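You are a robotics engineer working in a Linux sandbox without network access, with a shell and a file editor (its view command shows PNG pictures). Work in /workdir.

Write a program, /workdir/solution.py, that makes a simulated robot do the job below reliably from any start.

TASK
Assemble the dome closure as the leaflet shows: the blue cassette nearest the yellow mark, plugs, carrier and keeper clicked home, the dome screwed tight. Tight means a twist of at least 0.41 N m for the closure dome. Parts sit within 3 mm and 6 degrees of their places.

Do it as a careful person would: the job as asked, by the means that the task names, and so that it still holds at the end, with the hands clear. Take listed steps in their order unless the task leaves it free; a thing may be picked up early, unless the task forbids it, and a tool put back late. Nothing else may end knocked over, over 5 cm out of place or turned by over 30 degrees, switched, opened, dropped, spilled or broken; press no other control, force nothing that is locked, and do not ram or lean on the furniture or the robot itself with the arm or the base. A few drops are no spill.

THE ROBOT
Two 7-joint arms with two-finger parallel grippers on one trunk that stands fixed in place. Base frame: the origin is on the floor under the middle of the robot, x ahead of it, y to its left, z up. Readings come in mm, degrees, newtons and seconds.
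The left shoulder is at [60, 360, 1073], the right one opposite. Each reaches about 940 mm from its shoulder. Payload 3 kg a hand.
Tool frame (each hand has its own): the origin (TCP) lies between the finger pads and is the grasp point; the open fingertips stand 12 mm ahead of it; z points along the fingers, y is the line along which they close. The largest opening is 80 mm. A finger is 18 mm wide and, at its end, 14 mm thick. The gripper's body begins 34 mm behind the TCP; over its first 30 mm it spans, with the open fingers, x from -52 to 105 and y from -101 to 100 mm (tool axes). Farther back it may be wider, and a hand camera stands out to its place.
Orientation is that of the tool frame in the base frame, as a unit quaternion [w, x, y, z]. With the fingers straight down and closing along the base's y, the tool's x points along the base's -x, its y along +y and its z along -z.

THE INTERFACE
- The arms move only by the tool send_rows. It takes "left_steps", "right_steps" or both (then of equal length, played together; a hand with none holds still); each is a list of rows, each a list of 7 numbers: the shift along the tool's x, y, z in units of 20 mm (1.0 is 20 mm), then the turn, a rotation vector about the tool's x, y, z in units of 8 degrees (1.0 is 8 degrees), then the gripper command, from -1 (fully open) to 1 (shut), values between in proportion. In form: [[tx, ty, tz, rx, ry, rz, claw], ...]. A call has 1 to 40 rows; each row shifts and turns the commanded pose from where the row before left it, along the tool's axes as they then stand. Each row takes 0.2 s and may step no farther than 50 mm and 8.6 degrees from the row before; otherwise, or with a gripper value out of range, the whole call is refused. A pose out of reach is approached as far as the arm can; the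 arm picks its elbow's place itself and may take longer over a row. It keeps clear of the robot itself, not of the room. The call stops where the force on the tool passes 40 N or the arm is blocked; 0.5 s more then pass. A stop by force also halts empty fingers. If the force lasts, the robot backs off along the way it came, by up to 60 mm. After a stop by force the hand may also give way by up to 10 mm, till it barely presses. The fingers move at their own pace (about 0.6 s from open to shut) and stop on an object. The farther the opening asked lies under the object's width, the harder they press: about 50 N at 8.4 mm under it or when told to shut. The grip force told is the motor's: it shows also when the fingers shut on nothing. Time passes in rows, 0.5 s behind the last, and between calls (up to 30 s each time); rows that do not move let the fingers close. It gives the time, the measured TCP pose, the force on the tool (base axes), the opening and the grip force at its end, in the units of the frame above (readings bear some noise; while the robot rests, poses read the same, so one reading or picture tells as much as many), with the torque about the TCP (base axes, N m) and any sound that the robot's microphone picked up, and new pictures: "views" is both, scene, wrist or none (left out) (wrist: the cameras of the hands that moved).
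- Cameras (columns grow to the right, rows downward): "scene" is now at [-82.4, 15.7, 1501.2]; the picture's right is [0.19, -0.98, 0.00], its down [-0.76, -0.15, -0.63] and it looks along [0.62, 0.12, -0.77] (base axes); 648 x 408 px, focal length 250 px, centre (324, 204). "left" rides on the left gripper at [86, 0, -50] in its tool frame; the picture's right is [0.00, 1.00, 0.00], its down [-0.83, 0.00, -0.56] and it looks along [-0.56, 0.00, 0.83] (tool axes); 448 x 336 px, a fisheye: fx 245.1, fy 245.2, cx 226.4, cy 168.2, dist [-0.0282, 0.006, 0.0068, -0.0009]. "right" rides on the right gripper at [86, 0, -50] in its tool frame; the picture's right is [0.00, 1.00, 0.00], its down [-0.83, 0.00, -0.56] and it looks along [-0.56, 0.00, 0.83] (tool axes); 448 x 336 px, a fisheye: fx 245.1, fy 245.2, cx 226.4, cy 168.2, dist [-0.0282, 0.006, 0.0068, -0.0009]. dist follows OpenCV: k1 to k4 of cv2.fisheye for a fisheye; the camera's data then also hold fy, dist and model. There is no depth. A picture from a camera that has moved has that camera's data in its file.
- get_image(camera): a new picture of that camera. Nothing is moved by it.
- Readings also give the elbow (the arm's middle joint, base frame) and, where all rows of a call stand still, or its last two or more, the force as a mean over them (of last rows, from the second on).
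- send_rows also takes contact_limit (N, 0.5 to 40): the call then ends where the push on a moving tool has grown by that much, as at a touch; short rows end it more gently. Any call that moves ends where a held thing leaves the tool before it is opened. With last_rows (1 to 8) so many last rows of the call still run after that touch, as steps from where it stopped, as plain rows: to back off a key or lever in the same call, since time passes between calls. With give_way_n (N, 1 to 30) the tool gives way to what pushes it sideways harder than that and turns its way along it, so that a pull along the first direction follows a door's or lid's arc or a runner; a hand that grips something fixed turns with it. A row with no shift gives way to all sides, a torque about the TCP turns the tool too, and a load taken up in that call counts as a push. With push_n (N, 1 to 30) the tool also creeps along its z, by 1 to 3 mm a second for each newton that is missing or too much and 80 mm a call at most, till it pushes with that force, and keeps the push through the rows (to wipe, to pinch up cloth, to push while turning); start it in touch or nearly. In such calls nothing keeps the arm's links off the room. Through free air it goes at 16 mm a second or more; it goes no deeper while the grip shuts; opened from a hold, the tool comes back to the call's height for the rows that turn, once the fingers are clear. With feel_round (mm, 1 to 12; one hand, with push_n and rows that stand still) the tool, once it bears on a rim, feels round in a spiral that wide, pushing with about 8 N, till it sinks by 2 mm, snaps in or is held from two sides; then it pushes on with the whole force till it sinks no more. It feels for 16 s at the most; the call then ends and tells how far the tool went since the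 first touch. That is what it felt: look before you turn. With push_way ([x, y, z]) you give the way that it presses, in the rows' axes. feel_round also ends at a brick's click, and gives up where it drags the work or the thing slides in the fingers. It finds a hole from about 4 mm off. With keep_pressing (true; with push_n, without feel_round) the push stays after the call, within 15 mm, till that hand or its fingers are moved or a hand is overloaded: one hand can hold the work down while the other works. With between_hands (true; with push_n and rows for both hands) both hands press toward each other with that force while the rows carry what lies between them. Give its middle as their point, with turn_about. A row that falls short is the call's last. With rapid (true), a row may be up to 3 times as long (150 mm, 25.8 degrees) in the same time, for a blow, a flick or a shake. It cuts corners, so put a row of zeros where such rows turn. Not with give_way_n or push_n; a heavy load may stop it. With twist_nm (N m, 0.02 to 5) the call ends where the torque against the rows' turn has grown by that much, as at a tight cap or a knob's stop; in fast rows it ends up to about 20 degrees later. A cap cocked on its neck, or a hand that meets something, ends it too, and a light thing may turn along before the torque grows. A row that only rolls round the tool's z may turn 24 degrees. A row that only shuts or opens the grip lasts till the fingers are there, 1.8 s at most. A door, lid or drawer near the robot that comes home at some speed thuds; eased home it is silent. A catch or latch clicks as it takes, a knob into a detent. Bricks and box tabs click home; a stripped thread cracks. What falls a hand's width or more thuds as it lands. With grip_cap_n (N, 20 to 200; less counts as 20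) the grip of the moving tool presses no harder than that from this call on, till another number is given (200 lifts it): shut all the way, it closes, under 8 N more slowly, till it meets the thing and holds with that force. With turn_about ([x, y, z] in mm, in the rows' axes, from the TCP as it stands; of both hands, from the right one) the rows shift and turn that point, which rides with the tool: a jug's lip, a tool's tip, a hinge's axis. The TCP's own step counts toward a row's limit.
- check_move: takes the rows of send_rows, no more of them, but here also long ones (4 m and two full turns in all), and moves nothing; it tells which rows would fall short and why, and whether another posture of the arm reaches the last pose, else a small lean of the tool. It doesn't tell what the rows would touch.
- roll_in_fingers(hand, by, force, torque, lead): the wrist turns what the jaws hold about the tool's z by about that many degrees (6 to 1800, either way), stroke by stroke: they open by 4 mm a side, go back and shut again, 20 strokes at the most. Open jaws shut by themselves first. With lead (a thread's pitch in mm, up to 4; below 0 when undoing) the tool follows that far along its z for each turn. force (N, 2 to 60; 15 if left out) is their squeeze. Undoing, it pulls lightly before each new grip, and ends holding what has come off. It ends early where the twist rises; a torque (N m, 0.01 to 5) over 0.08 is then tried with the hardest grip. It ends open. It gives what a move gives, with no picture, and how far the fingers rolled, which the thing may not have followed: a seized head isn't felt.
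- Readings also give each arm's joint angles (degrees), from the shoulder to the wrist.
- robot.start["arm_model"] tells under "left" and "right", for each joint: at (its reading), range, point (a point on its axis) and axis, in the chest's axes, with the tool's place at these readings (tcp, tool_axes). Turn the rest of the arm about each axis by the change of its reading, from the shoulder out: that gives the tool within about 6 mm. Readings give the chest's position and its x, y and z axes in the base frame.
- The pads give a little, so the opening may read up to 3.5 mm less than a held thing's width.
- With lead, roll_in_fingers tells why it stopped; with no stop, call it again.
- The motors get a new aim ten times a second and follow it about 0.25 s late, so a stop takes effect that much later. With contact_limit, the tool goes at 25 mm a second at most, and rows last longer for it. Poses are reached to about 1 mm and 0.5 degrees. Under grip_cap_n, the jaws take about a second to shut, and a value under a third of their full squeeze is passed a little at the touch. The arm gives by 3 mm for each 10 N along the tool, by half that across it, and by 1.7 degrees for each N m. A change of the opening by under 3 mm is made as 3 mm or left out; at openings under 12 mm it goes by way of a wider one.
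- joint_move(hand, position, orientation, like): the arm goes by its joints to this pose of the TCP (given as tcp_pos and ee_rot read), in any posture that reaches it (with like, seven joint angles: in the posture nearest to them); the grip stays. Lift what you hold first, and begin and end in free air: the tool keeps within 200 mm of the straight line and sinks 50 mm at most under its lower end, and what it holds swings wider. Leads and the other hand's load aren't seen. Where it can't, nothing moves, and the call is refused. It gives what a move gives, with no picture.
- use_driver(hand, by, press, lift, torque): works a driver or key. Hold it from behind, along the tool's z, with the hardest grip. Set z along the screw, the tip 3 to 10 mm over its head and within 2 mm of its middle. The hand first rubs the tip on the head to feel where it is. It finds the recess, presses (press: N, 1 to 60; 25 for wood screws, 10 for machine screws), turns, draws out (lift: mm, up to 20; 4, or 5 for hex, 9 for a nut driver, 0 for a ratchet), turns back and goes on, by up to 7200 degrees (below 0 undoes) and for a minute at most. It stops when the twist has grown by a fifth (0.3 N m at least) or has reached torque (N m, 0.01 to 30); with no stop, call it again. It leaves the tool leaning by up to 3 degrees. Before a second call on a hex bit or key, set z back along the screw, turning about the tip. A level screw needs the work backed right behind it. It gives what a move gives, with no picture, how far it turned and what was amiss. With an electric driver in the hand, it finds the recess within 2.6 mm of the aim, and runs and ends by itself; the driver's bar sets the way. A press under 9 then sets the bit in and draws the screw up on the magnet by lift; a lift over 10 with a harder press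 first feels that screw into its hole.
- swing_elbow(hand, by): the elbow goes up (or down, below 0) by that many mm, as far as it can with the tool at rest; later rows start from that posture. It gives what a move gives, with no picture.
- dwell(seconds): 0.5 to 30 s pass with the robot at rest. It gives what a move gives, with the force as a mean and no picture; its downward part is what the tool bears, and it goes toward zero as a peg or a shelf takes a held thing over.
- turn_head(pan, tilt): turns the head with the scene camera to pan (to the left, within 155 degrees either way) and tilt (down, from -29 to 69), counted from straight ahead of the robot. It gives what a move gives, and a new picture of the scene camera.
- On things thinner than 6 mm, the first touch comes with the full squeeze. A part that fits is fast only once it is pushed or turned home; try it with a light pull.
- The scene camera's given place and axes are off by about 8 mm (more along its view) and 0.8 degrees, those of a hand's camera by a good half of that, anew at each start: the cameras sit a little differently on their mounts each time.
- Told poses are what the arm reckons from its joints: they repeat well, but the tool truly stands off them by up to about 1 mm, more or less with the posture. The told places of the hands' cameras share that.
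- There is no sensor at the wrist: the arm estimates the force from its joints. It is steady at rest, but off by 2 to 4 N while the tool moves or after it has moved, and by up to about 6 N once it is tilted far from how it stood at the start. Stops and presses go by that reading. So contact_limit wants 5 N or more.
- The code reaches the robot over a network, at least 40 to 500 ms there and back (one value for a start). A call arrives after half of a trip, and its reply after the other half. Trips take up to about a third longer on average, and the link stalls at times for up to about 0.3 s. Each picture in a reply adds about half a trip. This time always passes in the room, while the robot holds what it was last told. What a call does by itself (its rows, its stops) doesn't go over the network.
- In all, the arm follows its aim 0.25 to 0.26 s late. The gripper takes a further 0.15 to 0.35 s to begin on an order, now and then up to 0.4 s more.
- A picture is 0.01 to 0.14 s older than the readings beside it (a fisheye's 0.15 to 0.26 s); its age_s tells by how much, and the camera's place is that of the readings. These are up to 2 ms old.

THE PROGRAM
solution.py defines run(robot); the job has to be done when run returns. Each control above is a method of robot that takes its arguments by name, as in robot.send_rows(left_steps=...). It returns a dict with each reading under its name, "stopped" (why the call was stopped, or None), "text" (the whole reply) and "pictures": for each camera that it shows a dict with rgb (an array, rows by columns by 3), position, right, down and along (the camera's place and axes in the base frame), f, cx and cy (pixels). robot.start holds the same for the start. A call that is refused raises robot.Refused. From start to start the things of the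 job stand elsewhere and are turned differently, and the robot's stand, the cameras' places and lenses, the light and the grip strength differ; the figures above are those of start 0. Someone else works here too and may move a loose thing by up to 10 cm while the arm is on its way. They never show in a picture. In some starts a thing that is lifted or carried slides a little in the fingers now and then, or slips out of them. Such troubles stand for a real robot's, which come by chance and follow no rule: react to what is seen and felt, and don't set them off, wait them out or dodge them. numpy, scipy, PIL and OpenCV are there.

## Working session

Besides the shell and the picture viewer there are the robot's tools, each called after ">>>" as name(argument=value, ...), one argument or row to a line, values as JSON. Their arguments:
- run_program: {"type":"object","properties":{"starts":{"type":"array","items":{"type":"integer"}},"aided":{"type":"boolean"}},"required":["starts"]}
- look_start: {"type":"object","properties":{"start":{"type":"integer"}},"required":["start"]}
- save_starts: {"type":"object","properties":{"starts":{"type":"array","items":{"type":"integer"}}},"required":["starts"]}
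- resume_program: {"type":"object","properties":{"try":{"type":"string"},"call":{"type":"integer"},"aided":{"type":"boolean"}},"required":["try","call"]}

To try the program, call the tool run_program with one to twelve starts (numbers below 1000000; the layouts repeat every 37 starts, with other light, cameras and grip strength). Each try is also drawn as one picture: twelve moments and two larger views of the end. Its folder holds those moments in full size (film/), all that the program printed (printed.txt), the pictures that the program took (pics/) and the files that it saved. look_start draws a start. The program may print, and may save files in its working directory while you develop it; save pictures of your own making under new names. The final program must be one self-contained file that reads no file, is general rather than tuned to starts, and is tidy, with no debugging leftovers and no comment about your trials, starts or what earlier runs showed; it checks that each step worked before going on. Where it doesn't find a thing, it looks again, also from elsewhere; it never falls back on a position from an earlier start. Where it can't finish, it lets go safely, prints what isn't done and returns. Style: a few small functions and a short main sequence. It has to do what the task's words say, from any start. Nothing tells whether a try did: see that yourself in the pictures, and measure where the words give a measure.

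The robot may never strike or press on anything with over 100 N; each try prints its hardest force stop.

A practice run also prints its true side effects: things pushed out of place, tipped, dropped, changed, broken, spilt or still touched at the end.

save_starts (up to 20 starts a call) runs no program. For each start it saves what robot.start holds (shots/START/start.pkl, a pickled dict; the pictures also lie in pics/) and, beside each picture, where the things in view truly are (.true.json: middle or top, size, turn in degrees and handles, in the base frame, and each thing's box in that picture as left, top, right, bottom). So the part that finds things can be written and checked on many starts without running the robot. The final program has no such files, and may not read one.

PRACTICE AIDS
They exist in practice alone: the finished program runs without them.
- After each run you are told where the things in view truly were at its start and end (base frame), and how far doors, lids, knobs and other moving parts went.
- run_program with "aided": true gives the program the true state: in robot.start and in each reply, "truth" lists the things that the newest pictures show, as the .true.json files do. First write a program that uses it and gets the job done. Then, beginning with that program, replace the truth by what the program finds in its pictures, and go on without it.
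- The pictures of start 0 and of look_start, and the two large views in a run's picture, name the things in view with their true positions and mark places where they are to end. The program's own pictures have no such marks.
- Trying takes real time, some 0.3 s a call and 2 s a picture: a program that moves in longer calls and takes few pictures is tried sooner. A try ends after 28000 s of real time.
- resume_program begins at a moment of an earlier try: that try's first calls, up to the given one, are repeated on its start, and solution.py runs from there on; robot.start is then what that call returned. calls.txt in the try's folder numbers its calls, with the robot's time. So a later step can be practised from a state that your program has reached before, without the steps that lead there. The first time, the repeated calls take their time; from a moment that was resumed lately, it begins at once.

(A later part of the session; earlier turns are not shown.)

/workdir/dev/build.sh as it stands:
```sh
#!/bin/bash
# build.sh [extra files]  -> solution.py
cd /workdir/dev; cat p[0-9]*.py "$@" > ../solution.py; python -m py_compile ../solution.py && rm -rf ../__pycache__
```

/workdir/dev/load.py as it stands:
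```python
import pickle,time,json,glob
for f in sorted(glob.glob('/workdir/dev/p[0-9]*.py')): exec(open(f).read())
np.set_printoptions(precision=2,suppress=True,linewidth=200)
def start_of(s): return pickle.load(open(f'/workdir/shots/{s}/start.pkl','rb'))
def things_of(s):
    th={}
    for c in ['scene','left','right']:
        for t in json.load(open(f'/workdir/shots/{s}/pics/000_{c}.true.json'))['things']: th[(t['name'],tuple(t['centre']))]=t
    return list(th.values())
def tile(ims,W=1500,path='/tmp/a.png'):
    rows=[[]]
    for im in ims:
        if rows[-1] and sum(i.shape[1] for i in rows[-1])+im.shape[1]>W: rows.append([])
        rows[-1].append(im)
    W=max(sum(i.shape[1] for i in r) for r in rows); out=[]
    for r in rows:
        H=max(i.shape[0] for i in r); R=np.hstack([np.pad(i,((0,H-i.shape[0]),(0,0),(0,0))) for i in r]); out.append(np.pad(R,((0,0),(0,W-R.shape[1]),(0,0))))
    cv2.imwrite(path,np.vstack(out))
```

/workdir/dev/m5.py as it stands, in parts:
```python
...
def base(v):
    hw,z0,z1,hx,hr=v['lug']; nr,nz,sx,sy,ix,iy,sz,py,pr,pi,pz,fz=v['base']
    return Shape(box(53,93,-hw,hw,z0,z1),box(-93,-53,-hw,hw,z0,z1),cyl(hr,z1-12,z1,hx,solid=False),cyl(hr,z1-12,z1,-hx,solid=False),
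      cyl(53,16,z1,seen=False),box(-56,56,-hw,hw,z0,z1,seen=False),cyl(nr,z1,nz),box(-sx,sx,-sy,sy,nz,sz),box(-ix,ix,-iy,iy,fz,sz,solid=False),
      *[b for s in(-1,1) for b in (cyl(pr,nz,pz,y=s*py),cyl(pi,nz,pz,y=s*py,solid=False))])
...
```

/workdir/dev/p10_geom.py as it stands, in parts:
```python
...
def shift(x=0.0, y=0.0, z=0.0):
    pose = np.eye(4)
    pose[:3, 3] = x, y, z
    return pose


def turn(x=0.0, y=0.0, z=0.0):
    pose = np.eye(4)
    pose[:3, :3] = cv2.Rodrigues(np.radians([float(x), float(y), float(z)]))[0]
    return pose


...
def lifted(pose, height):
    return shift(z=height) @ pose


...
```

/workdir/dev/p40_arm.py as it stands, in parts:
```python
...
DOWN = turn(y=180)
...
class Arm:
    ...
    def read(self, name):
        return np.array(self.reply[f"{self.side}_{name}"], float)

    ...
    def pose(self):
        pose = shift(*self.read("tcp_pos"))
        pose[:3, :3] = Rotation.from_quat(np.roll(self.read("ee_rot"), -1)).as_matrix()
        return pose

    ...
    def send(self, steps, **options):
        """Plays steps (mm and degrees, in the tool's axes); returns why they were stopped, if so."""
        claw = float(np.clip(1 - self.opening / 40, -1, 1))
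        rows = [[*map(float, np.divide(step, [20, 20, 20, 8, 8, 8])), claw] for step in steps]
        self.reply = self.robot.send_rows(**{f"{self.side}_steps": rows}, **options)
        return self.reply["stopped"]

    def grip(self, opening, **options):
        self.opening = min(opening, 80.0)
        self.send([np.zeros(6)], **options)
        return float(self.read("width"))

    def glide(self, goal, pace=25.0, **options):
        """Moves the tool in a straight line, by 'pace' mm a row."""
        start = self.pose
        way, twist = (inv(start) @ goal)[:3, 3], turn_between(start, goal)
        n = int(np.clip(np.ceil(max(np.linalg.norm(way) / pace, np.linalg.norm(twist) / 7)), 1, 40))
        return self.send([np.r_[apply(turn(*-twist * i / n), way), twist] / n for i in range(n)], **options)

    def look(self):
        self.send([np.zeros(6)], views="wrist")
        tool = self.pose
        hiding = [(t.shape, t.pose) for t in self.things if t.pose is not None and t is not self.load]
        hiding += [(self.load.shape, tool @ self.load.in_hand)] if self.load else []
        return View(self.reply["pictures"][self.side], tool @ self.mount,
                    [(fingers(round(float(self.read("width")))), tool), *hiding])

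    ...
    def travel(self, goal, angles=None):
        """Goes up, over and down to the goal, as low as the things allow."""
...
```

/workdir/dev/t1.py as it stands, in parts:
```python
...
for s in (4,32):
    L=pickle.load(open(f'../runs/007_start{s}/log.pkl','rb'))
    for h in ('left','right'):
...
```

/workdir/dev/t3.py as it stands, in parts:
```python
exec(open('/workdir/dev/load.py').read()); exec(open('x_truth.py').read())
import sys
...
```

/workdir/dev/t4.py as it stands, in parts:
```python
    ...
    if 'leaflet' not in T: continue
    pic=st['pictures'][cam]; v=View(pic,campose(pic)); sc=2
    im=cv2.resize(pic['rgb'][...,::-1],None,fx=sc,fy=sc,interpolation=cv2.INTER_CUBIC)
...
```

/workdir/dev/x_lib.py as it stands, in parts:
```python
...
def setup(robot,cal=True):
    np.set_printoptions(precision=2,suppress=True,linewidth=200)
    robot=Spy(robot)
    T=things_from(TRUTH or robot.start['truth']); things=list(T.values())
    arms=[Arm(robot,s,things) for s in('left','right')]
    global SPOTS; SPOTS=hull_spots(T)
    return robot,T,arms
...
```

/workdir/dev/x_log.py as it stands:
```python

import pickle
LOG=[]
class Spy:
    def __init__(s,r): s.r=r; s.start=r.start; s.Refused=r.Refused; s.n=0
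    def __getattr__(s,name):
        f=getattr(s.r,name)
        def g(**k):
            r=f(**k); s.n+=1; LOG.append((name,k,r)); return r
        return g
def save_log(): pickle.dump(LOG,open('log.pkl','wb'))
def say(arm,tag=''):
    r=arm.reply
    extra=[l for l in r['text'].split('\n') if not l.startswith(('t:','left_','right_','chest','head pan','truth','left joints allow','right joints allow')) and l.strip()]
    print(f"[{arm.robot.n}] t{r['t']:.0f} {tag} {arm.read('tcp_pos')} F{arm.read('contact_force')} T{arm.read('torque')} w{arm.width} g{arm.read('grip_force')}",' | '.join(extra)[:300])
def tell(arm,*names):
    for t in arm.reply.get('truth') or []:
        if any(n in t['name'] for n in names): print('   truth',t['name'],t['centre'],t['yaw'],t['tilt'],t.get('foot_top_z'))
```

>>> run_program(
  starts=[32],
  aided=true,
)

```text
start 32: the program crashed; ended at 59 s after 42 calls; force stops 0; side effects: none; picture: runs/011_start32/film.png
truly, at the start (base frame, mm): closure base middle [469.0, 46.0, 766.0], turned 14.0 degrees; blue splice cassette middle [563.0, 210.0, 788.0], turned -100.0 degrees; orange splice cassette middle [604.0, 203.0, 788.0], turned -100.0 degrees; green splice cassette middle [521.0, 217.0, 788.0], turned -100.0 degrees; sealing ring middle [459.0, -115.0, 744.0], turned -149.0 degrees; port plug middle [318.0, 23.0, 748.0], turned 6.0 degrees; port plug middle [354.0, -247.0, 748.0], turned 63.0 degrees; cassette carrier middle [347.0, 251.0, 755.0], turned -88.0 degrees; cassette keeper middle [321.0, -110.0, 747.0], turned 113.0 degrees; closure dome middle [643.0, -272.0, 787.0], turned -123.0 degrees; leaflet middle [779.0, 93.0, 873.0], turned -99.0 degrees; slotted stand middle [563.0, 210.0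, 753.0], turned -100.0 degrees
truly, at the end (base frame, mm): closure base middle [469.0, 46.0, 766.0], turned 14.0 degrees; blue splice cassette middle [563.0, 210.0, 788.0], turned -100.0 degrees; orange splice cassette middle [604.0, 203.0, 788.0], turned -100.0 degrees; green splice cassette middle [521.0, 217.0, 788.0], turned -100.0 degrees; sealing ring middle [468.0, 45.0, 768.0], turned 150.0 degrees; port plug middle [335.0, 69.0, 751.0], turned 13.0 degrees; port plug middle [354.0, -247.0, 748.0], turned 63.0 degrees; cassette carrier middle [347.0, 251.0, 755.0], turned -88.0 degrees; cassette keeper middle [321.0, -110.0, 747.0], turned 113.0 degrees; closure dome middle [643.0, -272.0, 787.0], turned -123.0 degrees; slotted stand middle [563.0, 210.0, 753.0], turned -100.0 degrees; leaflet middle [779.0, 93.0, 873.0], turned -99.0 degrees
cal 0.8611324429512024 [ 1.4 -0.9 -5.4 -0.  -0.1  0.5]
cal 0.8570353388786316 [-2.6 -0.9 -2.3 -0.6 -0.2 -0. ]
PLAN ring left [0] 0.8 direct
  seen ring [-0.3 -0.3  0.1  0.  -0.  -0. ] 0.74 334
[18] t24 at grasp [ 505.3 -113.8  753. ] F[0.  0.2 2.1] T[-0.04  0.05 -0.18] w26.1 g0.0 
   err [-0.   0.2  0.8 -0.1 -0.4  0.4]
  seen ring [-0.2  0.1  0.5  0.  -0.1 -0. ] 0.63 290
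[20] t27 shut [ 505.2 -113.8  753.2] F[0.1 0.4 2.1] T[-0.06  0.04 -0.18] w6.1 g20.0 
[21] t29 lifted [ 505.2 -113.6  798.5] F[-0.4 -0.3 -1. ] T[ 0.05 -0.02 -0.09] w6.1 g20.2 
  in hand [ 0.2  0.8  0.4  0.1 -0.1 -0. ] 0.68 257
   truth sealing ring [459.0, -116.0, 789.0] -148.0 0 [785.0, 794.0]
  base [ 0.4  0.4  0.1  0.  -0.   0.3] 0.54 350
[27] t38 low [492.8   7.2 805.6] F[0.8 0.  3. ] T[ 0.    0.13 -0.02] w6.1 g20.8 
   err [-0.2 -0.6  0.6 -0.1  0.2 -0. ]
[29] t40 open [492.8   7.2 805.2] F[0.4 0.8 2.3] T[-0.06  0.08 -0.03] w14.1 g0.1 
   truth closure base [469.0, 46.0, 766.0] 14.0 0 [740.0, 792.0]
   truth sealing ring [468.0, 45.0, 768.0] 150.0 0 [764.0, 772.0]
PLAN plug0 left [0] 1.3 direct
  seen plug0 [ 0.   0.8 -0.  -0.5  0.  -0. ] 0.6 135
[36] t51 at grasp [309.2  23.9 756.5] F[-0.2 -0.1  2.7] T[0.05 0.28 0.06] w32.1 g0.0 
   err [ 0.  -0.8  0.1 -0.1 -0.2  0.2]
  seen plug0 [ 0.  -0.1 -0.2 -0.3 -0.  -0. ] 0.61 139
[38] t53 shut [309.1  23.8 756.7] F[-0.2 -0.1  3.1] T[0.06 0.3  0.05] w14.6 g39.1 
[39] t55 lifted [308.5  23.5 801.4] F[1.  1.2 1. ] T[ 0.01  0.31 -0.14] w14.6 g39.3 
  in hand [ 1.3  0.7 -0.4 -0.4 -0.1  0. ] 0.65 91
   truth port plug [318.0, 24.0, 793.0] -82.0 90 [785.0, 801.0]
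   truth port plug [354.0, -247.0, 748.0] 63.0 90 [740.0, 756.0]
Traceback (most recent call last):
  File "solution.py", line 774, in run
    do_insert(arms,T,'plug0',shift(0,29,43.4))
    ~~~~~~~~~^^^^^^^^^^^^^^^^^^^^^^^^^^^^^^^^^
  File "solution.py", line 757, in do_insert
    a.travel(lifted(B.tool,rise+15),B.angles)
    ~~~~~~~~^^^^^^^^^^^^^^^^^^^^^^^^^^^^^^^^^
  File "solution.py", line 496, in travel
    self.swing(over, b)
    ~~~~~~~~~~^^^^^^^^^
  File "solution.py", line 481, in swing
    raise Trouble(self.reply["stopped"])
<run_path>.Trouble: stopped (left hand): the held thing left the tool; the commanded pose is now the measured one
```

```bash
cd /workdir/dev && cat > sh2.py <<'E'
# contact sheet of pictures in a Spy log: sh2.py run 'list of call numbers' scale
exec(open('/workdir/dev/load.py').read())
import sys
d=glob.glob(f'/workdir/runs/{sys.argv[1]}*')[0]
L=pickle.load(open(d+'/log.pkl','rb'))
if len(sys.argv)<3:
    print([(i+1,list(l[2]['pictures'])[0][0]) for i,l in enumerate(L) if l[2].get('pictures')]); sys.exit()
sc=float(sys.argv[3]) if len(sys.argv)>3 else 1.5
crop=eval(sys.argv[4]) if len(sys.argv)>4 else None
ims=[]
for i in eval(sys.argv[2]):
    for c,p in (L[i-1][2].get('pictures') or {}).items():
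        im=p['rgb'][...,::-1]
        if crop and c!='scene': im=im[crop[1]:crop[3],crop[0]:crop[2]]
        if c!='scene': im=im[::-1,::-1]
        im=cv2.resize(im,None,fx=sc,fy=sc,interpolation=cv2.INTER_CUBIC); im=(255*(im/255.)**0.7).astype(np.uint8)
        cv2.putText(im,f"{i} {c}",(5,20),0,0.6,(0,255,255),2); ims.append(im)
tile(ims,1400)
E
python sh2.py 011; python sh2.py 011 "[34,37,40]" 1.5; cat ../runs/011_start32/calls.txt | tail -5; python - <<'E'
import pickle
L=pickle.load(open('/workdir/runs/011_start32/log.pkl','rb'))
print(L[-1][1]); print(L[-1][2]['text'][:1500]); print(L[-1][2].keys())
E
```

```text
[(2, 'l'), (4, 'l'), (6, 'l'), (8, 'r'), (10, 'r'), (12, 'r'), (16, 'l'), (19, 'l'), (22, 'l'), (26, 'l'), (28, 'l'), (31, 'l'), (34, 'l'), (37, 'l'), (40, 'l')]
38 53.0 s send_rows
39 54.6 s send_rows
40 55.4 s send_rows
41 57.2 s send_rows
42 59.1 s joint_move
{'hand': 'left', 'position': [462.2665379654829, 82.02926070677405, 850.0], 'orientation': [0.2692435561147365, 0.6567974500454884, 0.6487693310369514, -0.27426879554608746], 'like': [25.17015580142384, 14.221732269633877, 2.023411199785208, 140.76759178272326, 88.56905172730791, 39.08921871306228, -143.24365562455594]}
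t: 59.1
left_tcp_pos: [324.3, 72.7, 831.7]
left_ee_rot: [-0.065, 0.94, 0.249, 0.224]
left_contact_force: [0.7, 1.4, 0.8]
left_torque: [-0.07, 0.19, -0.12]
left_width: 0.0
left_grip_force: 29.8
left_joint angles: [49.6, 6.3, 1.9, 153.4, -60.8, 31.4, -42.8]
left_elbow: [134.0, 269.0, 1378.0]
right_tcp_pos: [320.7, -419.6, 1130.3]
right_ee_rot: [0.0, -0.001, 1.0, 0.0]
right_contact_force: [-2.2, 0.7, 0.5]
right_torque: [-0.11, -0.18, -0.18]
right_width: 79.7
right_grip_force: 0.1
right_joint angles: [-11.6, -55.4, -1.1, 155.1, -0.9, 80.3, -12.2]
right_elbow: [-149.1, -318.0, 1320.1]
chest position: [0.5, 0.9, 1072.8]
chest axes: [[1.0, 0.0001, -0.0005], [-0.0001, 1.0, -0.0007], [0.0005, 0.0007, 1.0]]
head pan, tilt: [-7.3, 51.6]
stopped (left hand): the held thing left the tool; the commanded pose is now the measured one
dict_keys(['stopped', 'text', 't', 'left_tcp_pos', 'left_ee_rot', 'left_contact_force', 'left_torque', 'left_width', 'left_grip_force', 'left_joint angles', 'left_elbow', 'right_tcp_pos', 'right_ee_rot', 'right_contact_force', 'right_torque', 'right_width', 'right_grip_force', 'right_joint angles', 'right_elbow', 'chest position', 'chest axes', 'head pan, tilt', 'stopped (left hand)', 'truth', 'pictures'])
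```

View /tmp/a.png

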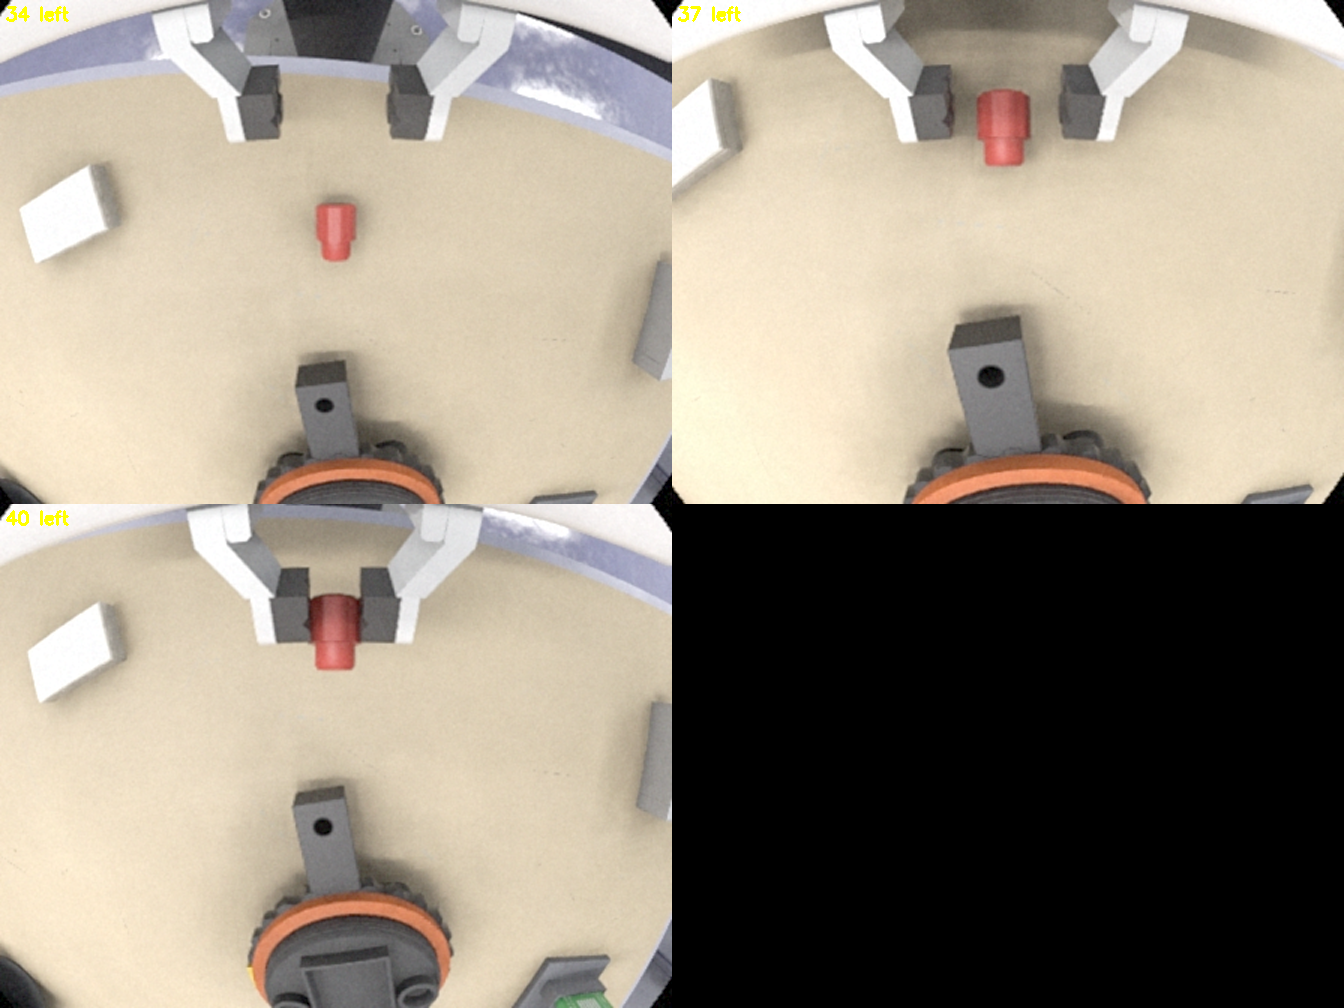

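>>> run_program(
  starts=[32,7],
  aided=true,
)

```text
start 32: the program crashed; ended at 145 s after 94 calls; force stops 0; side effects: none; picture: runs/012_start32/film.png
truly, at the start (base frame, mm): closure base middle [469.0, 46.0, 766.0], turned 14.0 degrees; blue splice cassette middle [563.0, 210.0, 788.0], turned -100.0 degrees; orange splice cassette middle [604.0, 203.0, 788.0], turned -100.0 degrees; green splice cassette middle [521.0, 217.0, 788.0], turned -100.0 degrees; sealing ring middle [459.0, -115.0, 744.0], turned -149.0 degrees; port plug middle [318.0, 23.0, 748.0], turned 6.0 degrees; port plug middle [354.0, -247.0, 748.0], turned 63.0 degrees; cassette carrier middle [347.0, 251.0, 755.0], turned -88.0 degrees; cassette keeper middle [321.0, -110.0, 747.0], turned 113.0 degrees; closure dome middle [643.0, -272.0, 787.0], turned -123.0 degrees; leaflet middle [779.0, 93.0, 873.0], turned -99.0 degrees; slotted stand middle [563.0, 210.0, 753.0], turned -100.0 degrees
truly, at the end (base frame, mm): closure base middle [469.0, 46.0, 766.0], turned 14.0 degrees; blue splice cassette middle [563.0, 210.0, 788.0], turned -100.0 degrees; orange splice cassette middle [604.0, 203.0, 788.0], turned -100.0 degrees; green splice cassette middle [521.0, 217.0, 788.0], turned -100.0 degrees; sealing ring middle [469.0, 46.0, 768.0], turned 119.0 degrees; port plug middle [462.0, 75.0, 796.0], turned 89.0 degrees; port plug middle [528.0, -59.0, 748.0], turned 135.0 degrees; cassette carrier middle [347.0, 251.0, 755.0], turned -88.0 degrees; cassette keeper middle [321.0, -110.0, 747.0], turned 113.0 degrees; closure dome middle [643.0, -272.0, 787.0], turned -123.0 degrees; leaflet middle [779.0, 93.0, 873.0], turned -99.0 degrees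; slotted stand middle [563.0, 210.0, 753.0], turned -100.0 degrees
1  0.2  0.   1.   0.9 -0. ] 0.71 45
[53] t79 open [462.4  83.4 805.6] F[-0.6  0.   2.2] T[ 0.44  0.14 -0.04] w24.6 g0.2 
   truth closure base [469.0, 46.0, 766.0] 14.0 0 [740.0, 792.0]
   truth port plug [462.0, 75.0, 796.0] 89.0 0 [785.0, 807.0]
   truth port plug [354.0, -247.0, 748.0] 63.0 90 [740.0, 756.0]
PLAN plug1 left [7] 2.6 [ 537.5  -52.5  747.9  100.8   41.8 -100.8]
  seen plug1 [-0.  -0.9 -0.7 -0.  -0.  -0. ] 0.61 118
[60] t94 at grasp [ 354.6 -246.7  755.3] F[0.9 0.3 2.4] T[-0.01  0.06  0.07] w37.6 g0.0 
   err [ 0.4 -0.4  0.4  0.1  0.1  0.3]
  seen plug1 [-0.  -0.1 -0.2 -0.3 -0.   0. ] 0.51 118
[62] t96 shut [ 354.7 -246.7  755.4] F[ 1.1 -0.1  1.9] T[-0.03  0.11  0.06] w21.1 g39.1 
[63] t98 lifted [ 354.6 -246.6  800.1] F[-0.5  0.9 -1.8] T[-0.05  0.19  0.  ] w21.1 g38.7 
  in hand [ 0.5 -0.2 -0.   0.1  0.3  0. ] 0.88 70
   truth port plug [462.0, 75.0, 796.0] 89.0 0 [785.0, 807.0]
   truth port plug [354.0, -247.0, 793.0] 120.0 90 [785.0, 801.0]
[66] t104 staged [529.7 -59.8 755.2] F[-0.1  1.6  4.7] T[ 0.02  0.16 -0.01] w21.1 g39.0 
   truth port plug [462.0, 75.0, 796.0] 89.0 0 [785.0, 807.0]
   truth port plug [529.0, -60.0, 748.0] 135.0 90 [739.0, 757.0]
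[537.8 -52.6 748.2  35.1 -84.8  35.5]
PLAN plug1 left [0] 1.5 direct
  MOVED plug1
PLAN plug1 right [0] 1.0 direct
  seen plug1 [ 0.   3.6 -4.3 -0.3  0.  -0. ] 0.31 135
[78] t126 at grasp [529.8 -65.5 755.9] F[-0.1 -1.2  0.3] T[ 0.29 -0.15 -0.01] w31.6 g0.0 
   err [-0.4  0.4  0.4  0.   0.1 -0.2]
  MOVED plug1
PLAN plug1 right [0] 1.0 direct
  seen plug1 [ 0.   3.7 -4.2  0.4  0.   0. ] 0.29 135
[85] t135 at grasp [530.  -65.8 756.4] F[ 0.6 -0.3  2.1] T[-0.11 -0.13 -0.03] w31.6 g0.0 
   err [-0.2  0.2 -0.   0.   0.4  0.1]
  MOVED plug1
PLAN plug1 right [0] 1.0 direct
  seen plug1 [ 0.   3.6 -4.2  0.2  0.   0. ] 0.38 135
[92] t143 at grasp [529.4 -65.8 756.2] F[ 1.4 -0.5 -0.7] T[-0.07 -0.04  0.05] w31.6 g0.0 
   err [-0.1 -0.3  0.3  0.3  0.   0.1]
  MOVED plug1
Traceback (most recent call last):
  File "solution.py", line 775, in run
    do_insert(arms,T,'plug1',shift(0,-29,43.4))
    ~~~~~~~~~^^^^^^^^^^^^^^^^^^^^^^^^^^^^^^^^^^
  File "solution.py", line 755, in do_insert
    a,B=pick(arms,th,base.pose@rel,cap,lift)
    ^^^
TypeError: cannot unpack non-iterable NoneType object

start 7: the program crashed; ended at 149 s after 89 calls; force stops 0; side effects: none; picture: runs/012_start7/film.png
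truly, at the start (base frame, mm): closure base middle [323.0, 148.0, 766.0], turned -128.0 degrees; blue splice cassette middle [523.0, 289.0, 788.0], turned -55.0 degrees; orange splice cassette middle [557.0, 313.0, 788.0], turned -55.0 degrees; green splice cassette middle [489.0, 265.0, 788.0], turned -55.0 degrees; sealing ring middle [667.0, -74.0, 744.0], turned 85.0 degrees; port plug middle [519.0, -77.0, 748.0], turned 133.0 degrees; port plug middle [578.0, 70.0, 748.0], turned 19.0 degrees; cassette carrier middle [481.0, 101.0, 755.0], turned -1.0 degrees; cassette keeper middle [662.0, 171.0, 747.0], turned -31.0 degrees; closure dome middle [748.0, 64.0, 787.0], turned 43.0 degrees; slotted stand middle [523.0, 289.0, 753.0], turned -55.0 degrees; leaflet middle [747.0, 360.0, 873.0], turned -52.0 degrees
truly, at the end (base frame, mm): closure base middle [324.0, 148.0, 766.0], turned -128.0 degrees; blue splice cassette middle [523.0, 289.0, 788.0], turned -55.0 degrees; orange splice cassette middle [557.0, 313.0, 788.0], turned -55.0 degrees; green splice cassette middle [489.0, 265.0, 788.0], turned -55.0 degrees; sealing ring middle [324.0, 148.0, 768.0], turned 66.0 degrees; port plug middle [347.0, 130.0, 796.0], turned -56.0 degrees; port plug middle [530.0, -2.0, 748.0], turned -45.0 degrees; cassette carrier middle [481.0, 101.0, 755.0], turned -1.0 degrees; cassette keeper middle [662.0, 171.0, 747.0], turned -31.0 degrees; closure dome middle [748.0, 64.0, 787.0], turned 43.0 degrees; slotted stand middle [523.0, 289.0, 753.0], turned -55.0 degrees; leaflet middle [747.0, 360.0, 873.0], turned -52.0 degrees
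 [324.0, 148.0, 766.0] -128.0 0 [740.0, 792.0]
   truth port plug [347.0, 130.0, 796.0] -56.0 0 [785.0, 807.0]
   truth port plug [578.0, 70.0, 748.0] 19.0 90 [740.0, 756.0]
PLAN plug1 right [4] 3.5 [ 537.5    7.5  747.9  100.8   41.8 -100.8]
  seen plug1 [-0.1 -0.1 -0.5 -0.2  0.  -0. ] 0.59 127
[55] t87 at grasp [574.6  69.4 754.6] F[ 0.3 -0.4 -0.8] T[ 0.    0.01 -0.04] w32.3 g0.0 
   err [ 0.1  0.6 -0.9  0.3  0.1  0.3]
  seen plug1 [-0.1  0.1 -0.9  0.1  0.   0. ] 0.52 116
[57] t89 shut [574.6  69.4 754.7] F[ 0.1 -0.3 -0.8] T[-0.02 -0.01 -0.03] w14.5 g46.9 
[58] t90 lifted [575.   68.6 799.1] F[-0.7  1.4 -0.3] T[-0.14 -0.14  0.07] w14.5 g46.7 
  in hand [-0.1  0.4 -1.4 -0.4  0.6 -0. ] 0.65 61
   truth port plug [347.0, 130.0, 796.0] -56.0 0 [785.0, 807.0]
   truth port plug [578.0, 70.0, 793.0] -61.0 90 [784.0, 801.0]
[61] t96 staged [526.5  -3.6 754.4] F[-0.5  0.5  2.6] T[-0.02 -0.21  0.02] w14.5 g47.2 
   truth port plug [347.0, 130.0, 796.0] -56.0 0 [785.0, 807.0]
   truth port plug [530.0, -2.0, 748.0] -45.0 90 [738.0, 758.0]
[537.8   7.7 747.6  35.1 -84.9  35.5]
PLAN plug1 left [7] 3.3 [ 537.5    7.5  747.9  100.8   41.8 -100.8]
  MOVED plug1
PLAN plug1 left [7] 3.4 [ 537.5    7.5  747.9  100.8   41.8 -100.8]
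  seen plug1 [ 0.  -5.2 -3.5  0.9  0.   0. ] 0.31 116
[73] t124 at grasp [529.   -8.2 756.7] F[-0.3  0.   0.9] T[-0.24 -0.12  0.25] w37.6 g0.0 
   err [ 0.3  0.   0.   0.   0.2 -0.3]
  MOVED plug1
PLAN plug1 left [7] 3.4 [ 537.5    7.5  747.9  100.8   41.8 -100.8]
  seen plug1 [ 0.  -5.2 -4.8 -0.5  0.  -0. ] 0.29 123
[80] t136 at grasp [530.   -9.4 756.7] F[-0.9  0.5  1.3] T[-0.17 -0.21  0.03] w37.6 g0.1 
   err [-0.   0.2 -0.2  0.1 -0.2 -0. ]
  MOVED plug1
PLAN plug1 left [7] 3.4 [ 537.5    7.5  747.9  100.8   41.8 -100.8]
  seen plug1 [ 0.  -5.4 -5.1 -0.2  0.  -0. ] 0.3 118
[87] t148 at grasp [529.6  -9.6 756.2] F[-0.8  0.1  0.6] T[-0.11 -0.29  0.33] w37.6 g0.0 
   err [-0.5 -0.2  0.2 -0.2  0.2  0. ]
  MOVED plug1
Traceback (most recent call last):
  File "solution.py", line 775, in run
    do_insert(arms,T,'plug1',shift(0,-29,43.4))
    ~~~~~~~~~^^^^^^^^^^^^^^^^^^^^^^^^^^^^^^^^^^
  File "solution.py", line 755, in do_insert
    a,B=pick(arms,th,base.pose@rel,cap,lift)
    ^^^
TypeError: cannot unpack non-iterable NoneType object
```

```bash
cd /workdir/dev && sed -n '/PLAN plug0/,/PLAN plug1/p' ../runs/012_start32/printed.txt | cut -c1-260; sed -n '/PLAN plug0/,/PLAN plug1/p' ../runs/012_start7/printed.txt | cut -c1-260; python sh2.py 012_start32; python sh2.py 012_start32 "[44,46,48,50,52,55]" 1.5
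```

```text
PLAN plug0 left [0] 1.3 direct
  seen plug0 [ 0.   0.8 -0.3  0.2  0.   0. ] 0.62 135
[38] t57 at grasp [309.7  23.1 756.4] F[0.  0.9 3. ] T[0.07 0.27 0.  ] w32.2 g0.0 
   err [ 0.1 -0.2  0.2  0.1  0.  -0.1]
  seen plug0 [ 0.   0.  -0.2 -0.3  0.  -0. ] 0.57 138
[40] t59 shut [309.5  22.9 756.6] F[0.  0.8 3.2] T[0.07 0.28 0.01] w14.6 g38.9 
[41] t61 lifted [309.5  22.8 801.6] F[1.1 0.  0.5] T[ 0.07  0.19 -0.05] w14.6 g38.7 
  in hand [ 1.4  0.1 -0.  -0.3 -0.5  0. ] 0.64 92
   truth port plug [318.0, 23.0, 793.0] -2.0 90 [785.0, 801.0]
   truth port plug [354.0, -247.0, 748.0] 63.0 90 [740.0, 756.0]
  base [ 0.4 -0.2  0.5 -0.1  0.  -0.1] 0.71 423
  in hand [-0.6  0.1 -0.1  0.5  0.4 -0. ] 0.63 91
[47] t72 low [462.5  82.2 813.8] F[ 0.1 -0.1  3.1] T[ 0.47 -0.01  0.04] w14.6 g38.9 
   err [-0.3 -0.2 10.5 -0.4 -0.4 -0. ]
  base [ 0.5  0.6  0.   0.  -0.1  0.4] 0.59 310
  in hand [-0.2  0.  -0.   0.5  0.6 -0. ] 0.62 91
[49] t74 in [462.4  82.1 808.9] F[-1.2 -0.2  1.7] T[ 0.49 -0.09 -0.05] w14.6 g38.5 stopped in row 5 (left hand): the force on the tool changed by as much as was asked; the commanded pose now lies on the row's line, as far along as the tool got
   err [-1.2 -0.1  5.6  0.2  0.5 -0.4]
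   truth port plug [462.0, 73.0, 800.0] 89.0 1 [789.0, 811.0]
   truth port plug [354.0, -247.0, 748.0] 63.0 90 [740.0, 756.0]
[51] t77 in [462.3  83.4 805.6] F[-1.7  1.8  5.4] T[ 0.49  0.18 -0.07] w14.6 g38.8 stopped in row 9 (left hand): the force on the tool changed by as much as was asked; the commanded pose now lies on the row's line, as far along as the tool got
   err [ 0.1  0.1  2.3  0.3  0.4 -0.4]
   truth port plug [462.0, 75.0, 796.0] 89.0 0 [785.0, 807.0]
   truth port plug [354.0, -247.0, 748.0] 63.0 90 [740.0, 756.0]
  in hand [-0.1  0.2  0.   1.   0.9 -0. ] 0.71 45
[53] t79 open [462.4  83.4 805.6] F[-0.6  0.   2.2] T[ 0.44  0.14 -0.04] w24.6 g0.2 
   truth closure base [469.0, 46.0, 766.0] 14.0 0 [740.0, 792.0]
   truth port plug [462.0, 75.0, 796.0] 89.0 0 [785.0, 807.0]
   truth port plug [354.0, -247.0, 748.0] 63.0 90 [740.0, 756.0]
PLAN plug1 left [7] 2.6 [ 537.5  -52.5  747.9  100.8   41.8 -100.8]
PLAN plug0 right [0] 1.0 direct
  seen plug0 [ 0.  -0.2  0.8 -0.1  0.   0. ] 0.59 134
[35] t49 at grasp [525.6 -83.6 756.6] F[-0.3  0.   0.3] T[ 0.05 -0.01  0.02] w31.7 g0.0 
   err [ 0.3  0.2  0.2 -0.1 -0.  -0. ]
  seen plug0 [-0.   0.  -0.3 -0.   0.  -0. ] 0.55 138
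[37] t52 shut [525.6 -83.7 756.5] F[-0.4 -0.1  0.2] T[ 0.06 -0.03  0.  ] w14.5 g46.1 
[38] t53 lifted [525.3 -83.8 801.4] F[-0.1 -1.5 -0.1] T[ 0.11 -0.05 -0.09] w14.5 g47.2 
  in hand [ 1.3 -0.1 -0.2  0.2  0.1  0. ] 0.56 84
   truth port plug [519.0, -77.0, 793.0] 46.0 90 [785.0, 801.0]
   truth port plug [578.0, 70.0, 748.0] 19.0 90 [740.0, 756.0]
  base [ 0.4  0.1  0.1 -0.  -0.1  0.1] 0.55 428
  in hand [-0.1 -0.  -0.4 -0.1  1.2 -0. ] 0.57 84
[42] t62 low [351.1 125.  814.6] F[-1.  -0.5 -0.9] T[ 0.15 -0.05  0.1 ] w14.2 g47.2 
   err [-0.1  0.5 11.2 -0.1 -0.   0.1]
  base [ 0.   0.6  0.4 -0.1 -0.1  0.3] 0.65 403
  in hand [ 0.1 -0.1 -0.1 -1.2  0.9  0. ] 0.6 85
[44] t65 in [351.5 124.4 808.5] F[ 1.3 -2.3 -1. ] T[ 0.24  0.01 -0.04] w14.5 g46.7 stopped in row 6 (right hand): the force on the tool changed by as much as was asked; the commanded pose now lies on the row's line, as far along as the tool got
   err [ 0.2  0.1  4.6 -0.8  0.6 -0.1]
   truth port plug [346.0, 131.0, 799.0] -57.0 2 [788.0, 811.0]
   truth port plug [578.0, 70.0, 748.0] 19.0 90 [740.0, 756.0]
[46] t69 in [351.4 124.1 805.5] F[ 0.4 -3.5  2. ] T[0.13 0.15 0.05] w14.5 g47.0 stopped in row 9 (right hand): the force on the tool changed by as much as was asked; the commanded pose now lies on the row's line, as far along as the tool got
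   err [0.5 0.2 1.6 0.2 0.4 0. ]
   truth port plug [346.0, 131.0, 797.0] -58.0 3 [785.0, 808.0]
   truth port plug [578.0, 70.0, 748.0] 19.0 90 [740.0, 756.0]
  in hand [ 0.   0.1  0.6  0.3 -0.7 -0. ] 0.53 38
[48] t71 open [350.9 124.4 805.4] F[ 0.2 -1.2 -0.9] T[0.28 0.   0.05] w24.4 g0.1 
   truth closure base [324.0, 148.0, 766.0] -128.0 0 [740.0, 792.0]
   truth port plug [347.0, 130.0, 796.0] -56.0 0 [785.0, 807.0]
   truth port plug [578.0, 70.0, 748.0] 19.0 90 [740.0, 756.0]
PLAN plug1 right [4] 3.5 [ 537.5    7.5  747.9  100.8   41.8 -100.8]
[(2, 'l'), (4, 'l'), (6, 'l'), (8, 'r'), (10, 'r'), (12, 'r'), (16, 'l'), (19, 'l'), (22, 'l'), (25, 'l'), (28, 'l'), (30, 'l'), (33, 'l'), (36, 'l'), (39, 'l'), (42, 'l'), (46, 'l'), (48, 'l'), (50, 'l'), (52, 'l'), (55, 'l'), (58, 'l'), (61, 'l'), (64, 'l'), (69, 'l'), (72, 'l'), (76, 'r'), (79, 'r'), (83, 'r'), (86, 'r'), (90, 'r'), (93, 'r')]
```

View /tmp/a.png

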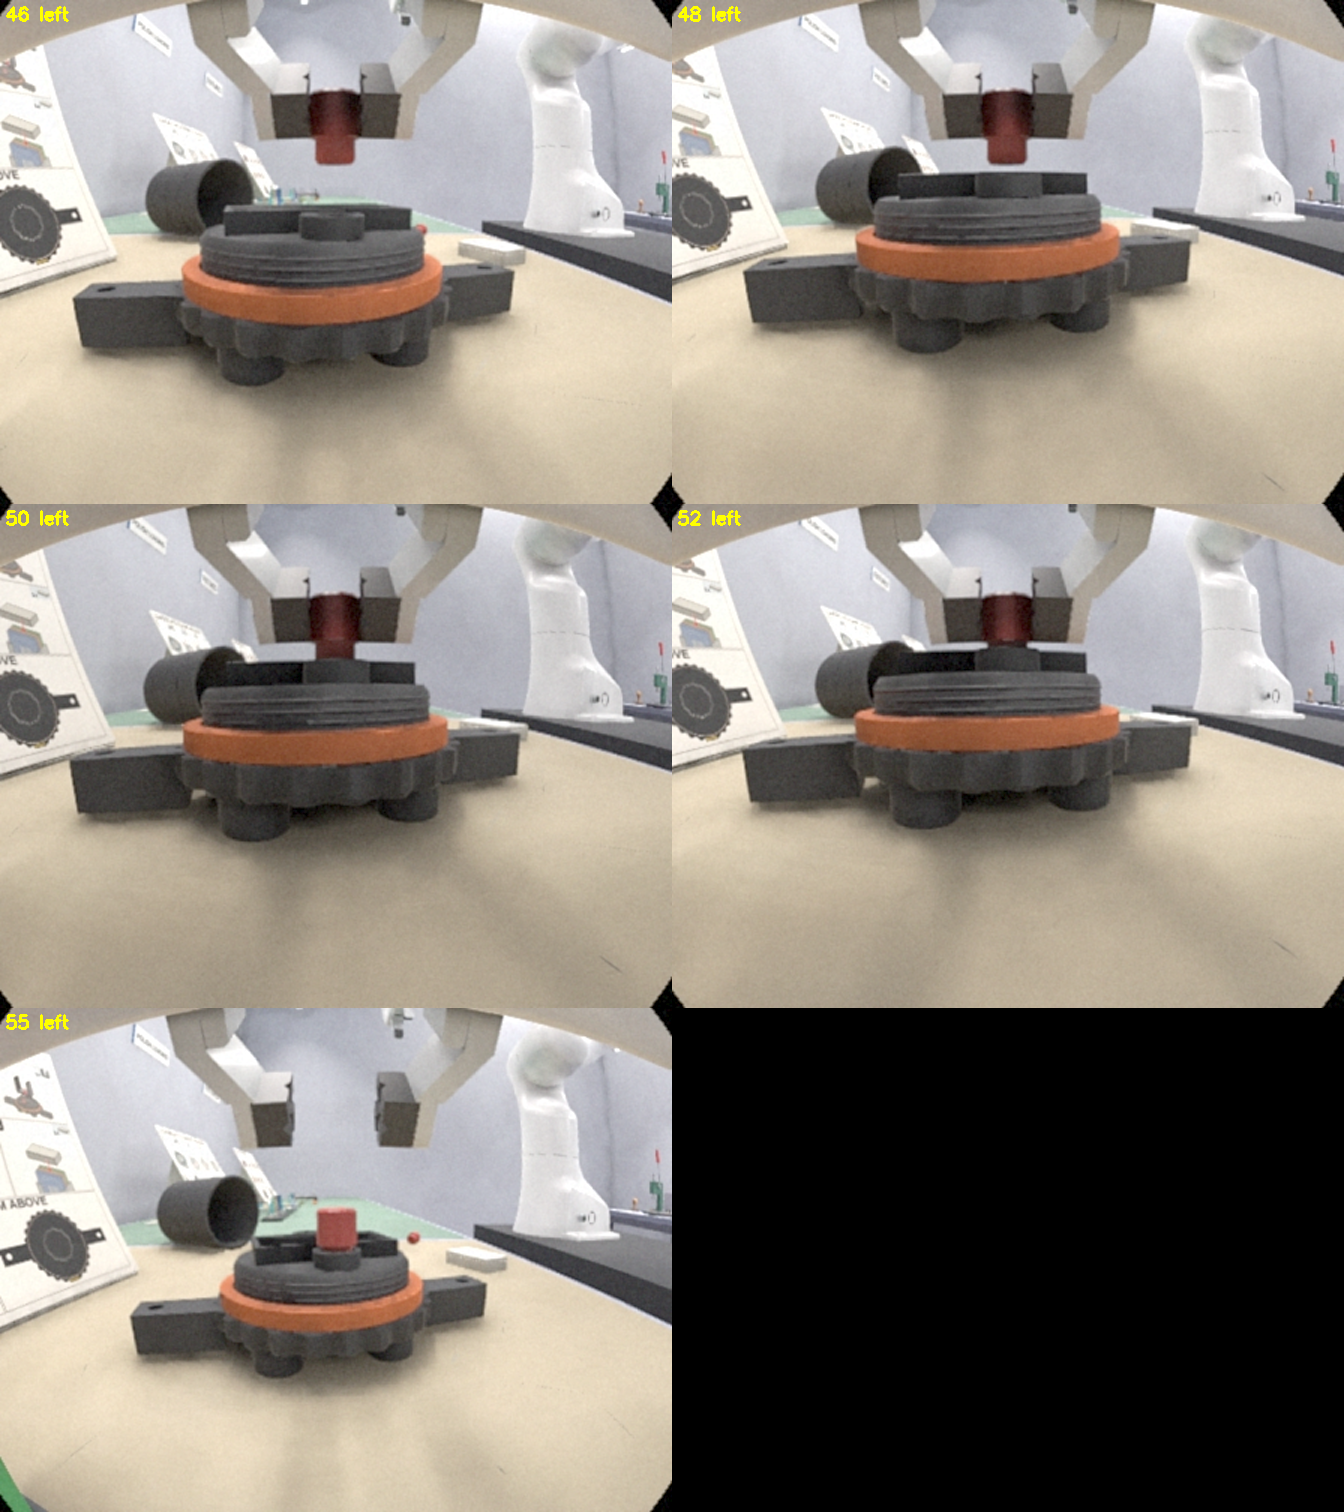

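```bash
cd /workdir/dev && python - <<'E'
import pickle
for run,idx in (('012_start32',(49,51,52,53)),('012_start7',(44,46,47))):
    L=pickle.load(open(f'/workdir/runs/{run}/log.pkl','rb'))
    keys=set()
    for l in L: keys|=set(l[2].keys())
    print(keys)
    for i in idx:
        print(i,[x for x in L[i-1][2]['text'].split('\n') if not x.startswith(('right_','left_','chest','head'))], {k:v for k,v in L[i-1][2].items() if 'mean' in k})
E
```

```text
{'right_mean force', 'right_joint angles', 'chest axes', "left joints allow a turn about the tool's z of", 'right_grip_force', 'stopped', 'left_joint angles', 't', 'chest position', 'text', 'right_ee_rot', 'left_elbow', 'left_grip_force', 'head pan, tilt', 'left_mean force', 'pictures', 'left_torque', 'right_torque', 'stopped in row 9 (left hand)', 'right_contact_force', 'right_width', 'stopped in row 5 (left hand)', 'left_tcp_pos', 'right_tcp_pos', 'left_ee_rot', 'left_width', 'truth', 'right_elbow', 'left_contact_force', "right joints allow a turn about the tool's z of"}
49 ['t: 74.0', "left joints allow a turn about the tool's z of: [50.0, -270.0]", "stopped in row 5 (left hand): the force on the tool changed by as much as was asked; the commanded pose now lies on the row's line, as far along as the tool got"] {}
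51 ['t: 77.1', "left joints allow a turn about the tool's z of: [50.0, -270.0]", "stopped in row 9 (left hand): the force on the tool changed by as much as was asked; the commanded pose now lies on the row's line, as far along as the tool got"] {}
52 ['t: 77.8', "left joints allow a turn about the tool's z of: [50.0, -270.0]"] {'left_mean force': [-3.08, 1.29, 6.29], 'right_mean force': [-0.05, 0.72, 1.87]}
53 ['t: 79.3', "left joints allow a turn about the tool's z of: [50.0, -270.0]"] {'left_mean force': [-0.62, -0.07, 2.53], 'right_mean force': [-0.04, 0.71, 1.88]}
{'right_mean force', 'stopped in row 6 (right hand)', 'right_joint angles', 'chest axes', "left joints allow a turn about the tool's z of", 'right_grip_force', 'stopped', 'left_joint angles', 't', 'chest position', 'text', 'right_ee_rot', 'left_elbow', 'left_grip_force', 'head pan, tilt', 'left_mean force', 'pictures', 'left_torque', 'right_torque', 'right_contact_force', 'right_width', 'left_tcp_pos', 'right_tcp_pos', 'stopped in row 9 (right hand)', 'left_ee_rot', 'left_width', 'truth', 'right_elbow', 'left_contact_force', "right joints allow a turn about the tool's z of"}
44 ['t: 65.3', "right joints allow a turn about the tool's z of: [260.0, -70.0]", "stopped in row 6 (right hand): the force on the tool changed by as much as was asked; the commanded pose now lies on the row's line, as far along as the tool got"] {}
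46 ['t: 68.7', "right joints allow a turn about the tool's z of: [260.0, -70.0]", "stopped in row 9 (right hand): the force on the tool changed by as much as was asked; the commanded pose now lies on the row's line, as far along as the tool got"] {}
47 ['t: 69.5', "right joints allow a turn about the tool's z of: [260.0, -70.0]"] {'left_mean force': [0.26, -0.74, -0.28], 'right_mean force': [2.0, -3.01, -0.16]}
```

```bash
cd /workdir/dev && cat > mkres.py <<'E'
# mkres.py START -> x_res.py with arm model and first truth embedded (dev only)
exec(open('/workdir/dev/load.py').read())
import sys
s=int(sys.argv[1]); st=start_of(s)
open('x_res.py','w').write(f"\nMODEL={st['arm_model']!r}\nCHEST={st['chest position']!r}\nTRUTH={things_of(s)!r}\n")
E
python mkres.py 32
python - <<'E'
s=open('x_lib.py').read()
s=s.replace("    robot=Spy(robot)\n","    robot=Spy(robot)\n    if 'arm_model' not in robot.start: robot.start=dict(robot.start,arm_model=MODEL)\n")
open('x_lib.py','w').write(s)
s=open('x_log.py').read()
s=s.replace("""F{arm.read('contact_force')}""","""F{np.array(r.get(arm.side+'_mean force',arm.read('contact_force')))}""").replace("' | '.join(extra)[:300]","' | '.join(e[:70] if e.startswith('stopped in') else e[:250] for e in extra)")
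open('x_log.py','w').write(s)
E
cat > x2.py <<'E'

def run(robot):
    robot,T,arms=setup(robot)
    try:
        a=arms[0]; base=T['base']
        T['ring'].pose=base.pose@shift(z=24); T['plug0'].pose=base.pose@shift(0,29,45)
        top=shift(462,75,807+12.2)@turn(z=14)@DOWN
        a.opening=a.width
        a.travel(lifted(top,40)); a.grip(0); a.glide(lifted(top,4))
        a.glide(lifted(top,-5),1,contact_limit=5); say(a,'touch')
        for f in (10,15,20,25,30):
            a.send([np.zeros(6)]*8,push_n=f); say(a,f'push {f}')
        a.look(); tell(a,'plug')
        a.glide(lifted(a.pose,-10),1); say(a,'hard')
        a.glide(lifted(top,30)); a.look(); tell(a,'plug','base')
    finally: save_log()
E
./build.sh x_truth.py x_log.py x_lib.py x_res.py x2.py
```

```text
(no output)
```

>>> resume_program(
  try="012_start32",
  call=55,
  aided=true,
)

```text
start 32: the program ran to its end; ended at 108 s after 15 calls; force stops 1, the hardest at 42 N; side effects: none; picture: runs/013_start32/film.png
truly, at the start (base frame, mm): closure base middle [469.0, 46.0, 766.0], turned 14.0 degrees; blue splice cassette middle [563.0, 210.0, 788.0], turned -100.0 degrees; orange splice cassette middle [604.0, 203.0, 788.0], turned -100.0 degrees; green splice cassette middle [521.0, 217.0, 788.0], turned -100.0 degrees; sealing ring middle [459.0, -115.0, 744.0], turned -149.0 degrees; port plug middle [318.0, 23.0, 748.0], turned 6.0 degrees; port plug middle [354.0, -247.0, 748.0], turned 63.0 degrees; cassette carrier middle [347.0, 251.0, 755.0], turned -88.0 degrees; cassette keeper middle [321.0, -110.0, 747.0], turned 113.0 degrees; closure dome middle [643.0, -272.0, 787.0], turned -123.0 degrees; leaflet middle [779.0, 93.0, 873.0], turned -99.0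 degrees; slotted stand middle [563.0, 210.0, 753.0], turned -100.0 degrees
truly, at the end (base frame, mm): closure base middle [469.0, 46.0, 766.0], turned 14.0 degrees; blue splice cassette middle [563.0, 210.0, 788.0], turned -100.0 degrees; orange splice cassette middle [604.0, 203.0, 788.0], turned -100.0 degrees; green splice cassette middle [521.0, 217.0, 788.0], turned -100.0 degrees; sealing ring middle [469.0, 46.0, 768.0], turned 119.0 degrees; port plug middle [462.0, 74.0, 795.0], turned 89.0 degrees; port plug middle [354.0, -247.0, 748.0], turned 63.0 degrees; cassette carrier middle [347.0, 251.0, 755.0], turned -88.0 degrees; cassette keeper middle [321.0, -110.0, 747.0], turned 113.0 degrees; closure dome middle [643.0, -272.0, 787.0], turned -123.0 degrees; slotted stand middle [563.0, 210.0, 753.0], turned -100.0 degrees; leaflet middle [779.0, 93.0, 873.0], turned -99.0 degrees
[6] t93 touch [461.6  74.9 819.7] F[0.6 0.2 1.9] T[-0.05  0.1   0.01] w0.0 g29.8 stopped in row 6 (left hand): the force on the tool changed by as much
[7] t95 push 10 [462.   74.7 819.5] F[-1.46  1.3   9.41] T[-0.14  0.15  0.07] w0.0 g30.2 
[8] t97 push 15 [462.1  74.6 819.4] F[-3.18  1.83 14.46] T[-0.1   0.16  0.07] w0.0 g30.5 
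[9] t99 push 20 [462.   74.5 819.3] F[-3.42  2.27 19.48] T[-0.07  0.15  0.08] w0.0 g30.3 
[10] t102 push 25 [462.   73.9 818.4] F[-5.76  3.5  24.42] T[-0.05  0.17  0.18] w0.0 g30.1 heard: snap
[11] t104 push 30 [462.1  73.5 818.4] F[-7.81  4.74 29.95] T[-0.04  0.18  0.19] w0.0 g29.6 
   truth port plug [462.0, 74.0, 795.0] 89.0 1 [784.0, 806.0]
   truth port plug [354.0, -247.0, 748.0] 63.0 90 [740.0, 756.0]
[13] t106 hard [462.9  72.9 818.6] F[ 0.8 -1.   3.6] T[-0.04  0.02  0.02] w9.7 g0.1 stops so far: 1, the hardest at 42 N | stopped in row 8 (left hand): the force on the tool passed its limit a
   truth closure base [469.0, 46.0, 766.0] 14.0 0 [740.0, 792.0]
   truth port plug [462.0, 74.0, 795.0] 89.0 0 [784.0, 806.0]
   truth port plug [354.0, -247.0, 748.0] 63.0 90 [740.0, 756.0]
```

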